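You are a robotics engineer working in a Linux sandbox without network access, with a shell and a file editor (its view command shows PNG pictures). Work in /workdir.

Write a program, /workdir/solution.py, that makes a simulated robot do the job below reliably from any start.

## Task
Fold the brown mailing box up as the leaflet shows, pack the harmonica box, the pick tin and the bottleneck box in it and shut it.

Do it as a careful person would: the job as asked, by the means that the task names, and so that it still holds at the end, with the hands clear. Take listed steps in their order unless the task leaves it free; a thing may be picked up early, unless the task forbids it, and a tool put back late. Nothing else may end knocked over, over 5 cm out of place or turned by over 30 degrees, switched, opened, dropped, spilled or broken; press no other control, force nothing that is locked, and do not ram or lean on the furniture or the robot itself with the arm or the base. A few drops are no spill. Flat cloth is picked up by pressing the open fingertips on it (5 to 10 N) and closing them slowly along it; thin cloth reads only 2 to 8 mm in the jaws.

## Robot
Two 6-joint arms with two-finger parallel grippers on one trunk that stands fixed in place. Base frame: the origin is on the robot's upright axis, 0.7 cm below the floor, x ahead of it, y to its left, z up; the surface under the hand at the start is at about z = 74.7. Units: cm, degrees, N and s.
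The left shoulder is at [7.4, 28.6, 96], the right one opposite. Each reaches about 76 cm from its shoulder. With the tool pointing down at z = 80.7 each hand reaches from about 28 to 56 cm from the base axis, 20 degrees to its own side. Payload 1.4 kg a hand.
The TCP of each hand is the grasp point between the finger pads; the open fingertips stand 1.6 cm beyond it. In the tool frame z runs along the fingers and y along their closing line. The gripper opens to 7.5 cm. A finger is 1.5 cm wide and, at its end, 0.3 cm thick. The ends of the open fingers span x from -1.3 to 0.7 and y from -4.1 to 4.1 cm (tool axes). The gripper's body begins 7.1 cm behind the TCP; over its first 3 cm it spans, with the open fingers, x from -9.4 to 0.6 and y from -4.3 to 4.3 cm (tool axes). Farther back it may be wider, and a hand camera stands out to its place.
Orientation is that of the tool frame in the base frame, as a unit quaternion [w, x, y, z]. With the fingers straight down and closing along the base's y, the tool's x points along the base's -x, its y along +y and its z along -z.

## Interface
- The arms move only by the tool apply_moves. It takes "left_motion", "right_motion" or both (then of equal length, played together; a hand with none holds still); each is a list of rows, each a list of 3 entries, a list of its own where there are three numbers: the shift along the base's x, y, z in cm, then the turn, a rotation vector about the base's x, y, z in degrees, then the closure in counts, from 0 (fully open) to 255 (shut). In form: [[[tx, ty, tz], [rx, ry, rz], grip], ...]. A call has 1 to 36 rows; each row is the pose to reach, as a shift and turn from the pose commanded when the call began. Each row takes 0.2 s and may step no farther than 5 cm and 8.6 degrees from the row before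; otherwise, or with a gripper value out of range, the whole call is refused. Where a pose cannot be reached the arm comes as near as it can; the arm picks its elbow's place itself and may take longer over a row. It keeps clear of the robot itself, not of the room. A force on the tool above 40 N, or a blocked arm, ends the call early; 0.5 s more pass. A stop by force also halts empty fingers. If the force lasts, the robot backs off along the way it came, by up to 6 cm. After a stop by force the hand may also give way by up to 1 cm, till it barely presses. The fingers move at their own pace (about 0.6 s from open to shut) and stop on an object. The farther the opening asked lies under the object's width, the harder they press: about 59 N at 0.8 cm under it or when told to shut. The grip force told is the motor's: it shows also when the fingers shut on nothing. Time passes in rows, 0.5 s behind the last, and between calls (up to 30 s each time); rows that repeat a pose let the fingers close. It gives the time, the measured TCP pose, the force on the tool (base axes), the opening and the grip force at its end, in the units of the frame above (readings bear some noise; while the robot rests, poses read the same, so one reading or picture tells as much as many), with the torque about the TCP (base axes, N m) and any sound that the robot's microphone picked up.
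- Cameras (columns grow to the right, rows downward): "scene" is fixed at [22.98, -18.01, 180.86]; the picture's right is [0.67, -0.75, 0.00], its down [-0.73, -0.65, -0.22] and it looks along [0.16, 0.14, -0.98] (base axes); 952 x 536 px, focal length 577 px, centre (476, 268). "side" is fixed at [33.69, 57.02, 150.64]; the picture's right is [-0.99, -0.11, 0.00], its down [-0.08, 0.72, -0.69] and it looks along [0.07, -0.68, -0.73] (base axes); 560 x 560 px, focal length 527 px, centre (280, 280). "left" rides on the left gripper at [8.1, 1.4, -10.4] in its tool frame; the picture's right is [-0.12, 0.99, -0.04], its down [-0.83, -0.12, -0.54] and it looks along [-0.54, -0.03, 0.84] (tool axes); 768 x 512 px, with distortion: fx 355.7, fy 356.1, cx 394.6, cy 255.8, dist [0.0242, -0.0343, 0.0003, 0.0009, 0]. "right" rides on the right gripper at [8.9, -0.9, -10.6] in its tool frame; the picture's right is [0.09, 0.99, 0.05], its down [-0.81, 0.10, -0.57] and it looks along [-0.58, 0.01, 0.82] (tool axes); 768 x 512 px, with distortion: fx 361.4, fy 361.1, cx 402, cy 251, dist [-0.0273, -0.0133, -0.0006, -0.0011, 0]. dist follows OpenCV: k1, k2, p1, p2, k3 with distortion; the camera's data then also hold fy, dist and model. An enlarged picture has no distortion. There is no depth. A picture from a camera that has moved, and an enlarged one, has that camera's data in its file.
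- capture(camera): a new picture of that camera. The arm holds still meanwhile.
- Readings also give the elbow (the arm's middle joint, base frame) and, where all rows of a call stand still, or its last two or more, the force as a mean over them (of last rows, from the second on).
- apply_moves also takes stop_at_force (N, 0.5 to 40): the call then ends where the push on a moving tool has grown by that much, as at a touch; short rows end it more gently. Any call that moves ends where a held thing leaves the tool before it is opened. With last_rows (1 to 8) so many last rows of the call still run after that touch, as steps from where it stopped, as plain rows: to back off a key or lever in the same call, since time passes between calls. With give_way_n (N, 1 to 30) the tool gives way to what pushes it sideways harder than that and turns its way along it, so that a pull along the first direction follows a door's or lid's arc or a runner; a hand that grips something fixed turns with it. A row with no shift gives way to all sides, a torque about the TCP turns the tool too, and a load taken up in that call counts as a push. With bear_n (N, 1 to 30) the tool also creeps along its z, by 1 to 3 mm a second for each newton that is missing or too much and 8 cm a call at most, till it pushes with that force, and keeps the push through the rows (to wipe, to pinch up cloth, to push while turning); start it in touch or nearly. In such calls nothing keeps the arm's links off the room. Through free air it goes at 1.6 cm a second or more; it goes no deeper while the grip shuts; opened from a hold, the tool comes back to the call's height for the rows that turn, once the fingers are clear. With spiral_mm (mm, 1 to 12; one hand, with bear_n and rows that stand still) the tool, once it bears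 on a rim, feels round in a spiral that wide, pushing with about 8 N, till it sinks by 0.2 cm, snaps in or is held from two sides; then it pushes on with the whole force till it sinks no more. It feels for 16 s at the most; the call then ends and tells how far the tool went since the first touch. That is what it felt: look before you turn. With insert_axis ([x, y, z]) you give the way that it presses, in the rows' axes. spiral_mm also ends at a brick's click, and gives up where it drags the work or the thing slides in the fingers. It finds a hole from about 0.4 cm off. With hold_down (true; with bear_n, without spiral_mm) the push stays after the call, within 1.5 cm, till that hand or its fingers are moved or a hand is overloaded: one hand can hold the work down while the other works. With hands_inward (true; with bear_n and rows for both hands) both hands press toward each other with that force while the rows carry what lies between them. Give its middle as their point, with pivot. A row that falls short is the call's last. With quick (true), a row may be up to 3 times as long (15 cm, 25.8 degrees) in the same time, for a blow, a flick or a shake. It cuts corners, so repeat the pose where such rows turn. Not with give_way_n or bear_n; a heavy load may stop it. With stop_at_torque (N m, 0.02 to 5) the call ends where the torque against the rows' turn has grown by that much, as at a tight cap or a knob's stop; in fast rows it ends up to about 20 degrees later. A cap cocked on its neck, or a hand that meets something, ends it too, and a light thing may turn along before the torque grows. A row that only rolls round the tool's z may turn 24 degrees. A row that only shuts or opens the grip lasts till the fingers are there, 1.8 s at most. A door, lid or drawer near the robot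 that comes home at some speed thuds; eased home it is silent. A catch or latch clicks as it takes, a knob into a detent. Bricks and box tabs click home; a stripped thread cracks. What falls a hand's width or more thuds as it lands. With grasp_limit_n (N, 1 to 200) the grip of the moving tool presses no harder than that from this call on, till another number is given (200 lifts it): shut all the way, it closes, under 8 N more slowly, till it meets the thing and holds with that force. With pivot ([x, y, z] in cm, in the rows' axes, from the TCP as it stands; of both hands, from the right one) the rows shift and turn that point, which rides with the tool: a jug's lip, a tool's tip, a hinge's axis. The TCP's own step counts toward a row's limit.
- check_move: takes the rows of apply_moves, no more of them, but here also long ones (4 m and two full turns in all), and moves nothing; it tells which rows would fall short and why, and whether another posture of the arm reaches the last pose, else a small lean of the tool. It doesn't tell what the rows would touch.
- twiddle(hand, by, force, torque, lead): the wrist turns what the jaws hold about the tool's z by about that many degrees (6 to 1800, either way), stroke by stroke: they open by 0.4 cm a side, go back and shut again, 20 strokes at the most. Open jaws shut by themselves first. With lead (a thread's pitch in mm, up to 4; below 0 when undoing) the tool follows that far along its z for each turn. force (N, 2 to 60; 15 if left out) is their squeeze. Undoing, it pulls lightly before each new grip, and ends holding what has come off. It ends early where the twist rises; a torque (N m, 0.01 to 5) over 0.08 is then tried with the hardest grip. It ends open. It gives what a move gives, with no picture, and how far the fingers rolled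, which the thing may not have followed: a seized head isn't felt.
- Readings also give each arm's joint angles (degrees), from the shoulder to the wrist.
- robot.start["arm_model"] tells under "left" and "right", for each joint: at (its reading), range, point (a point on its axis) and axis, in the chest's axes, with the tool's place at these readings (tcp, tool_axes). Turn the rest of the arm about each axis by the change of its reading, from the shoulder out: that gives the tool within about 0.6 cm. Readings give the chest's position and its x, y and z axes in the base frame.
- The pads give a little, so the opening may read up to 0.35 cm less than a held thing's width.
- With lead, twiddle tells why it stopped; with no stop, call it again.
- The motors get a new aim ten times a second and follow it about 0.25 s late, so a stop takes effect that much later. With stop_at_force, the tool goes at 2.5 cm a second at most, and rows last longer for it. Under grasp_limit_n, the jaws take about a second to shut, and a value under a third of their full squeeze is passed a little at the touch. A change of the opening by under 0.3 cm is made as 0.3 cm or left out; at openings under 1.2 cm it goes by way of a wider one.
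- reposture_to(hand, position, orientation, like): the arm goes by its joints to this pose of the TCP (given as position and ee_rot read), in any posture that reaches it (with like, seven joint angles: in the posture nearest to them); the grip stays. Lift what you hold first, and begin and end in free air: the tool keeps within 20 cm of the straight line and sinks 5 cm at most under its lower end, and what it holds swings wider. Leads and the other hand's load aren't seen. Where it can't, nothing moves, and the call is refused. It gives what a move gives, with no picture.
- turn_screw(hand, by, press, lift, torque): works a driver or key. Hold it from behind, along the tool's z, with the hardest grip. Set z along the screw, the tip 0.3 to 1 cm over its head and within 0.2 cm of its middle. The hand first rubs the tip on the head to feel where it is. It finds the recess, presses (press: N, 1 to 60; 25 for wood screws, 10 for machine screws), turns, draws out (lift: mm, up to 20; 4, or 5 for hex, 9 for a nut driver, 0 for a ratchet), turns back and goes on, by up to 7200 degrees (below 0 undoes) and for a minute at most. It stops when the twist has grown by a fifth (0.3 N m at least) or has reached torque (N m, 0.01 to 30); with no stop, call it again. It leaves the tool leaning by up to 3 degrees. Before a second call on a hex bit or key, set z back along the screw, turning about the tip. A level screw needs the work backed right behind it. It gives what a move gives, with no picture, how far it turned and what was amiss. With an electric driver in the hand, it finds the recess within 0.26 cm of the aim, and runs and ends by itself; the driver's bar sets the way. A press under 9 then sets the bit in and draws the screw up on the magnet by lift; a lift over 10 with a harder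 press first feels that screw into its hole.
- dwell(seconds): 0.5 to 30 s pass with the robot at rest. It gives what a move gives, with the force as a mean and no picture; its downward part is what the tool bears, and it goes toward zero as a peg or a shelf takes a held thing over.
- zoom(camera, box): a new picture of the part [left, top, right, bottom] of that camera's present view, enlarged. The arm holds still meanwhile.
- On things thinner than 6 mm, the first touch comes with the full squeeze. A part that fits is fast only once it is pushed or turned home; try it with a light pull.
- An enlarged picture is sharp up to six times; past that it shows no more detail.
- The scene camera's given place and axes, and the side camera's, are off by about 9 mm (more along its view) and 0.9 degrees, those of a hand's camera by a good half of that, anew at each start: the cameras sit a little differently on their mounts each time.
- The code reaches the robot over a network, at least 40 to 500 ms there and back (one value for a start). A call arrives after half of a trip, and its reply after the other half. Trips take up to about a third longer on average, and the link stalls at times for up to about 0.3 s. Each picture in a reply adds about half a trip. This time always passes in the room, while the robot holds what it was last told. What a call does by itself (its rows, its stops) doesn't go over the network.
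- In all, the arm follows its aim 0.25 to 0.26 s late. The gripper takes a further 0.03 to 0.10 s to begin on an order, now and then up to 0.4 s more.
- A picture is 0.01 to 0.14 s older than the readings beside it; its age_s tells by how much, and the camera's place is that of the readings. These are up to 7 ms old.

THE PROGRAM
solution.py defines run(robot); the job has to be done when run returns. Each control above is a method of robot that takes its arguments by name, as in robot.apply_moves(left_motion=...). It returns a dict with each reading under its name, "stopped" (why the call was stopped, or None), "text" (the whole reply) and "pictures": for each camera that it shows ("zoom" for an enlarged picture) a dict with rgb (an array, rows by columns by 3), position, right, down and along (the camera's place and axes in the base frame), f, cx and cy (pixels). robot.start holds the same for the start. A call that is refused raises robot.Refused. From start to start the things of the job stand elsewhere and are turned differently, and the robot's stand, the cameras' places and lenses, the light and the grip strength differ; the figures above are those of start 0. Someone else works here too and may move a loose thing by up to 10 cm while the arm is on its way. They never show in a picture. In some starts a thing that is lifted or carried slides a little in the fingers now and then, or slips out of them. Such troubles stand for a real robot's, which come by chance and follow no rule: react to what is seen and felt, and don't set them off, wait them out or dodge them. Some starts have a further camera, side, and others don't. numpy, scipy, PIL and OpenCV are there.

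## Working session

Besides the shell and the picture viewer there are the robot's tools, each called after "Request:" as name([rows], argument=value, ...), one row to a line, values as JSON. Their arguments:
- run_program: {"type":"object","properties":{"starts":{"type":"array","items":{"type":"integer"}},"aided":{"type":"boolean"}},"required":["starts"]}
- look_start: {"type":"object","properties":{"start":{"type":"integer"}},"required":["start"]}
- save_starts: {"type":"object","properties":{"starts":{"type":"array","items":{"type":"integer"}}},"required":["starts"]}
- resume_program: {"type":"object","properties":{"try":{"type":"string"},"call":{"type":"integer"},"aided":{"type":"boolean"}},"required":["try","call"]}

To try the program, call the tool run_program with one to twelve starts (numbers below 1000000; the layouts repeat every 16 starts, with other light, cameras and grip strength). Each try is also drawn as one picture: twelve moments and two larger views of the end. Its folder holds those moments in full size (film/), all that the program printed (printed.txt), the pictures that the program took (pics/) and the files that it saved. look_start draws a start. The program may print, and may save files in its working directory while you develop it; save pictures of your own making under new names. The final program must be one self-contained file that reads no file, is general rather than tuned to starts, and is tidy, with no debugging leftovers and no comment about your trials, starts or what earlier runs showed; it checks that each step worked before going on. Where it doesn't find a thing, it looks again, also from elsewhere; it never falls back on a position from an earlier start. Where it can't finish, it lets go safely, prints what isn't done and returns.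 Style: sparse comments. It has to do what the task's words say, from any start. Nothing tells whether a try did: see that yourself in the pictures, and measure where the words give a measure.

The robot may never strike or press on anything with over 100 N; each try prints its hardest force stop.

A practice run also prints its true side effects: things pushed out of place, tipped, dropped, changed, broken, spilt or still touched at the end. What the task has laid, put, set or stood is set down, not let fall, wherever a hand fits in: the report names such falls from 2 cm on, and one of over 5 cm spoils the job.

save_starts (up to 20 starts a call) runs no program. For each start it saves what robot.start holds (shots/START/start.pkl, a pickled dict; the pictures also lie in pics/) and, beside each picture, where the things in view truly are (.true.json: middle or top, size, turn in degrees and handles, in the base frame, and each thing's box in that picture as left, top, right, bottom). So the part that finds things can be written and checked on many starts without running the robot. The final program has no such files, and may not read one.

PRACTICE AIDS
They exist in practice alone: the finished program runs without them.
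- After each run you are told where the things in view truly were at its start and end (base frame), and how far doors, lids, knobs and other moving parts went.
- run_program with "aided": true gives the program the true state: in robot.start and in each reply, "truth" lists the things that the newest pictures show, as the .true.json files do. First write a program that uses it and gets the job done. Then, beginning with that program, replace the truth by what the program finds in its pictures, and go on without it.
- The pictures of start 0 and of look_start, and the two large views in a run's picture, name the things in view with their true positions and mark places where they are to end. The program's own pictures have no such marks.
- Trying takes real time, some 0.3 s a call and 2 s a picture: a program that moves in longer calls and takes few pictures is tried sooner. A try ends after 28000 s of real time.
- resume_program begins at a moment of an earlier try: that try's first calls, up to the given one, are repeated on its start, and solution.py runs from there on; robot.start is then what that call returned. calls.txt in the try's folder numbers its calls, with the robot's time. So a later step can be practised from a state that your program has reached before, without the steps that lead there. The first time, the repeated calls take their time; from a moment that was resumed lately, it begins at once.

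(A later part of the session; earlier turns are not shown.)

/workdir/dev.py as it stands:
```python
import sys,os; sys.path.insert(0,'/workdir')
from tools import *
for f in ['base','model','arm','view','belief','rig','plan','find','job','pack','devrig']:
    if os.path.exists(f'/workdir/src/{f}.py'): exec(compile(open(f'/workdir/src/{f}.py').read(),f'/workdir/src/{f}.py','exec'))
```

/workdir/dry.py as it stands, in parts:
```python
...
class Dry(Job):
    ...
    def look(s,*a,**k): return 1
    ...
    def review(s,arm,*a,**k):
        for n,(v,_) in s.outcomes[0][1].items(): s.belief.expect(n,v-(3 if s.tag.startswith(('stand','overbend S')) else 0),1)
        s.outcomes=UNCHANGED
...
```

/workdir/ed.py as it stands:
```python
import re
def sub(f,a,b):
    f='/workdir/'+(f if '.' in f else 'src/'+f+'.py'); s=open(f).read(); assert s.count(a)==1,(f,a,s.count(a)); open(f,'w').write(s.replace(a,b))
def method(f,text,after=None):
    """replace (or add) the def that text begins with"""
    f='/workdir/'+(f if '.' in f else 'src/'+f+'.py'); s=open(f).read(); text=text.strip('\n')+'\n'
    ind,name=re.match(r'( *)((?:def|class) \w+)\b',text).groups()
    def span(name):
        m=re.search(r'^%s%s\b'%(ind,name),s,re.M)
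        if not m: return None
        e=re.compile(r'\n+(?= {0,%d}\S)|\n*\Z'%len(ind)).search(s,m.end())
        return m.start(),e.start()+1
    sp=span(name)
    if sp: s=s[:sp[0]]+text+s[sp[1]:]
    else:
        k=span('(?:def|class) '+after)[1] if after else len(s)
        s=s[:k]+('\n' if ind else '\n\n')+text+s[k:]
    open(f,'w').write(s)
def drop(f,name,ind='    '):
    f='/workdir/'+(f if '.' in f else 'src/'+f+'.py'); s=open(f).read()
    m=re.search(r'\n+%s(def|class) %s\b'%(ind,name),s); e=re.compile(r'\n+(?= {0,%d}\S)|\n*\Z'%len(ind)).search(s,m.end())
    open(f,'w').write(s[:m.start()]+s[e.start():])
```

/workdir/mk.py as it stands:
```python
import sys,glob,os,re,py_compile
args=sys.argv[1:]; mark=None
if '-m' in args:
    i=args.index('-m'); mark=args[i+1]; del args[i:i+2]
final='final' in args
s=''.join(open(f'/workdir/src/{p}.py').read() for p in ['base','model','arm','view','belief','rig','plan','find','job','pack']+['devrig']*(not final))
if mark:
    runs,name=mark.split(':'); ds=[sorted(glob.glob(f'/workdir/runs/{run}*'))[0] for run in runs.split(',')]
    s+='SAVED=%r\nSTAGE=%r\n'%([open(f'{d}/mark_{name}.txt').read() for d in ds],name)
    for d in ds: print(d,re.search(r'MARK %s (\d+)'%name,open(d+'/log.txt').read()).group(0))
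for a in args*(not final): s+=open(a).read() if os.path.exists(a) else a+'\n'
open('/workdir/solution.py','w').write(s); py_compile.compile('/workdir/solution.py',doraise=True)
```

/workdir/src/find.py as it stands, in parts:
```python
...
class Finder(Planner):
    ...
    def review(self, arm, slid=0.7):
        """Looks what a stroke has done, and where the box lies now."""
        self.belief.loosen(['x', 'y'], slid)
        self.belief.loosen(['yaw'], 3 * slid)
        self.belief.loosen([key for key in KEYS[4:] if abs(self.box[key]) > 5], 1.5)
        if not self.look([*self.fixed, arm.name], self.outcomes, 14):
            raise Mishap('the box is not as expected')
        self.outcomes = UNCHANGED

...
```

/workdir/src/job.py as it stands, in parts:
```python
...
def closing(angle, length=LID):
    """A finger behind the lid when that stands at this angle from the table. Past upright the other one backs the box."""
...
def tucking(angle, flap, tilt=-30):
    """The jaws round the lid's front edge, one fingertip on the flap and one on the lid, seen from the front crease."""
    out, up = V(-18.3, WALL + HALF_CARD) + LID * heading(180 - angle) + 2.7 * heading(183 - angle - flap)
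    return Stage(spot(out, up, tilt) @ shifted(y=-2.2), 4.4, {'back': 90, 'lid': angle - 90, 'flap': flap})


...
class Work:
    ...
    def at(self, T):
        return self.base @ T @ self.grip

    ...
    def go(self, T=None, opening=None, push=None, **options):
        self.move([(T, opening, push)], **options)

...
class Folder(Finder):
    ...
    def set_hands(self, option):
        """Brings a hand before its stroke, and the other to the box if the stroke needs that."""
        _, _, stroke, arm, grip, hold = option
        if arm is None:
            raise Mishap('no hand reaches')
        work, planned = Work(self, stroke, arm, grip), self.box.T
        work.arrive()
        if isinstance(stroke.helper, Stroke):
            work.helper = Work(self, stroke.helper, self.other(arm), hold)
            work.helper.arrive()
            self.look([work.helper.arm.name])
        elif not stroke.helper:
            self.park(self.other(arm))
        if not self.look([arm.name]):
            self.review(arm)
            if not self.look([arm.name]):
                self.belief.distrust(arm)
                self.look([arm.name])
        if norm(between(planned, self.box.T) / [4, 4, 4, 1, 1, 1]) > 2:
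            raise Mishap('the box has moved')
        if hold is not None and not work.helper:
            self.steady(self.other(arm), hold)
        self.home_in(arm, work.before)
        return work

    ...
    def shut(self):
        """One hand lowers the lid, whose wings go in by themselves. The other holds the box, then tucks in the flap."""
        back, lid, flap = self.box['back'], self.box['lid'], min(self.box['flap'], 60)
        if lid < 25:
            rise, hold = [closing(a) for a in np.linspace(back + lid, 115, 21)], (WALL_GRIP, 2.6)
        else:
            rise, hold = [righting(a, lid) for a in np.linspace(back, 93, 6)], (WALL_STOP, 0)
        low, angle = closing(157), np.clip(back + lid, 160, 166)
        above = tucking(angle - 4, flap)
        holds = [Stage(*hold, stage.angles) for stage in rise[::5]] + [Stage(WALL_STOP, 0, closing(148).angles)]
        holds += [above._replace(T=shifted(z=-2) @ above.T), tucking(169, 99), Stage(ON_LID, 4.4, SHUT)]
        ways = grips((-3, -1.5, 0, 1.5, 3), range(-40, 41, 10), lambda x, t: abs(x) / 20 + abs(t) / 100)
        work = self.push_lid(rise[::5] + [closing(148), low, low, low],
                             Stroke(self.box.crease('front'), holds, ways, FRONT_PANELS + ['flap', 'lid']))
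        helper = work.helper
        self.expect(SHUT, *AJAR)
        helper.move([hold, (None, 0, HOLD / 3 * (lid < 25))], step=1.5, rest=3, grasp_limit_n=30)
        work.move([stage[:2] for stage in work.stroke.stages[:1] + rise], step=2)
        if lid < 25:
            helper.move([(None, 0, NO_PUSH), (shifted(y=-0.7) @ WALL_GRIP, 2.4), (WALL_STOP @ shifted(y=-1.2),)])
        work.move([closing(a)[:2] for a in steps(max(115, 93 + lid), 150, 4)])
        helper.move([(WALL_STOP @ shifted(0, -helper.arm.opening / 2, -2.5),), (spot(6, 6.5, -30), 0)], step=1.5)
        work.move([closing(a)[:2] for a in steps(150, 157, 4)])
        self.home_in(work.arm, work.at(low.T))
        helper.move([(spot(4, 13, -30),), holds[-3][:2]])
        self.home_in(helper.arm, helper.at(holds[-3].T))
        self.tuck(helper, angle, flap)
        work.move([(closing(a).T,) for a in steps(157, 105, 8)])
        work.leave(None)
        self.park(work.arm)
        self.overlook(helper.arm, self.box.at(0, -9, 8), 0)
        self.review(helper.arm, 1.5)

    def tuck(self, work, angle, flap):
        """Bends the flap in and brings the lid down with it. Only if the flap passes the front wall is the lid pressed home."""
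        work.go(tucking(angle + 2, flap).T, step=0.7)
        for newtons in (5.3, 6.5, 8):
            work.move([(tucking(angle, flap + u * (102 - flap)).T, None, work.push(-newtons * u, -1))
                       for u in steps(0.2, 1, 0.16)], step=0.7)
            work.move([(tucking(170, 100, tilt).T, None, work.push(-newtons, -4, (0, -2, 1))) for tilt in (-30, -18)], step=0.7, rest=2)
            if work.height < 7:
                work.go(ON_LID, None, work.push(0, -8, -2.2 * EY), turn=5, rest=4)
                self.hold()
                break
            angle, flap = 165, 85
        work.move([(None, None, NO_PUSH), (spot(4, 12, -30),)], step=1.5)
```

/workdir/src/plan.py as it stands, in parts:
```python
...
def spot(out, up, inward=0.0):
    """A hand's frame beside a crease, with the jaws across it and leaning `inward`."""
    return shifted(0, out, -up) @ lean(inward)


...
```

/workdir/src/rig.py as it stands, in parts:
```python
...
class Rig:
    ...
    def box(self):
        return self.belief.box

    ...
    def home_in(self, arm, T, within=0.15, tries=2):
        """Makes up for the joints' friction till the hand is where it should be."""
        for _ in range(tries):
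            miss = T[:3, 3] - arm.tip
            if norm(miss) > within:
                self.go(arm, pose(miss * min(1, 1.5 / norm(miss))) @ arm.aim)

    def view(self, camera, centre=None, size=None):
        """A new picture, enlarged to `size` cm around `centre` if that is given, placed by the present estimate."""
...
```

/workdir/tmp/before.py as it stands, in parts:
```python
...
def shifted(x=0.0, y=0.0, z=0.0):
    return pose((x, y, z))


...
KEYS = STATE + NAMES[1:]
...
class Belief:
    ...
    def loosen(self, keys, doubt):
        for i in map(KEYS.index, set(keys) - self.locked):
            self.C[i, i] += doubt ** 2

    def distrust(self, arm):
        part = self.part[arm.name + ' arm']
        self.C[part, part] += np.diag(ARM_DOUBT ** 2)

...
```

```bash
cd /workdir && cat > e.py <<'E'
from ed import *
sub('job','''        low, angle = closing(157), np.clip(back + lid, 160, 166)
        above = tucking(angle - 4, flap)
''','''        low, angle = closing(157), np.clip(back + lid, 160, 166)
        eased = low._replace(T=shifted(z=-0.2) @ low.T @ spot(3.7, 0, -5) @ shifted(y=-3.7))
        above = tucking(angle - 4, flap)
''')
sub('job','[closing(148), low, low, low]','[closing(148), low, eased, eased]')
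sub('job','''        self.tuck(helper, angle, flap)
''','''        helper.go(tucking(angle + 2, flap).T, step=0.7)
        work.go(eased.T)
        self.home_in(work.arm, work.at(eased.T))
        self.tuck(helper, angle, flap)
''')
sub('job','''        work.go(tucking(angle + 2, flap).T, step=0.7)
        for newtons in (5.3''','''        for newtons in (5.3''')
E
./py e.py; python3 mk.py -m 105_start187,105_start3259,105_start3390,105_start181:pack_all
```

```text
/workdir/runs/105_start187 MARK pack_all 554
/workdir/runs/105_start3259 MARK pack_all 571
/workdir/runs/105_start3390 MARK pack_all 522
/workdir/runs/105_start181 MARK pack_all 520
```

Request:
resume_program(try="105_start187", call=554, aided=true)

```text
start 187: the program ran to its end; ended at 1314 s after 43 calls; force stops 0; side effects: none; picture: runs/106_start187/film.png
truly, at the start (base frame, cm): brown mailing box middle [25.0, 19.3, 74.4], turned -179.0 degrees; harmonica box middle [56.7, 9.6, 76.5], turned 158.0 degrees; brown mailing box inside top [25.0, 19.1, 74.5], turned -179.0 degrees; pick tin middle [55.8, 4.0, 76.3], turned -140.0 degrees; bottleneck box middle [52.3, -3.9, 76.8], turned 149.0 degrees; teal band t-shirt middle [31.3, -43.9, 77.4], its own corners (two of the hem, then the upper outer ends) [[23.5, -45.3, 74.4], [30.6, -43.6, 74.4], [37.4, -53.1, 74.4], [25.0, -36.9, 74.4]], the middle of its top edge [39.9, -45.1, 74.7], 20% lying open; brown mailing box front wall middle [24.7, 31.0, 74.4], turned to -0.0 degrees (shut 90.0, open 0.0); brown mailing box wall top middle [24.6, 33.9, 74.4], turned to -0.0 degrees (shut 90.0, open 0.0); brown mailing box left front ear middle [35.9, 31.3, 74.4], turned to -0.0 degrees (shut 90.0, open 0.0);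 brown mailing box inner wall middle [24.6, 36.7, 74.4], turned to 0.0 degrees (shut 90.0, open 0.0); brown mailing box left side middle [36.2, 19.6, 74.4], turned to 0.0 degrees (shut 90.0, open 0.0); brown mailing box right side middle [13.8, 19.0, 74.4], turned to 0.0 degrees (shut 90.0, open 0.0); folded teal t-shirt middle [56.8, -41.1, 77.2]; brown mailing box back wall middle [25.3, 7.6, 74.4], turned to -0.0 degrees (shut 90.0, open 0.0); folded teal t-shirt middle [56.0, -41.3, 75.2]; brown mailing box left back ear middle [36.5, 7.9, 74.4], turned to 0.0 degrees (shut 90.0, open 0.0)
truly, at the end (base frame, cm): brown mailing box middle [38.0, 4.8, 74.4], turned 172.0 degrees; harmonica box middle [37.3, 0.6, 75.9], turned 172.0 degrees; brown mailing box inside top [38.0, 4.6, 74.5], turned 172.0 degrees; pick tin middle [42.1, 6.8, 75.7], turned -178.0 degrees; bottleneck box middle [34.8, 8.1, 76.1], turned -159.0 degrees; teal band t-shirt middle [31.3, -43.9, 77.5], its own corners (two of the hem, then the upper outer ends) [[23.5, -45.3, 74.4], [30.6, -43.6, 74.4], [37.4, -53.1, 74.4], [25.0, -36.9, 74.4]], the middle of its top edge [39.9, -45.1, 74.7], 21% lying open
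truly, parts that move: brown mailing box front wall turns from 90 (shut) to 0 (open) degrees: -0 at the start, -0 to 93.4 on the way, 89.5 at the end; brown mailing box wall top turns from 90 (shut) to 0 (open) degrees: -0 at the start, -0 to 97.5 on the way, 79.5 at the end; brown mailing box left front ear turns from 90 (shut) to 0 (open) degrees: -0 at the start, -17.1 to 131.2 on the way, 89.6 at the end; brown mailing box inner wall turns from 90 (shut) to 0 (open) degrees: 0 at the start, 0 to 109.2 on the way, 99.6 at the end; brown mailing box left side turns from 90 (shut) to 0 (open) degrees: 0 at the start, 0 to 142.2 on the way, 89.6 at the end; brown mailing box right side turns from 90 (shut) to 0 (open) degrees: 0 at the start, 0 to 139.4 on the way, 89.6 at the end; brown mailing box back wall turns from 90 (shut) to 0 (open) degrees: -0 at the start, -2.5 to 90.5 on the way, 87.7 at the end; brown mailing box left back ear turns from 90 (shut) to 0 (open) degrees: 0 at the start, -17 to 152.1 on the way, 89.9 at the end
```

Request:
resume_program(try="105_start3390", call=522, aided=true)

```text
start 3390: the simulator could not run this start; take another
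```

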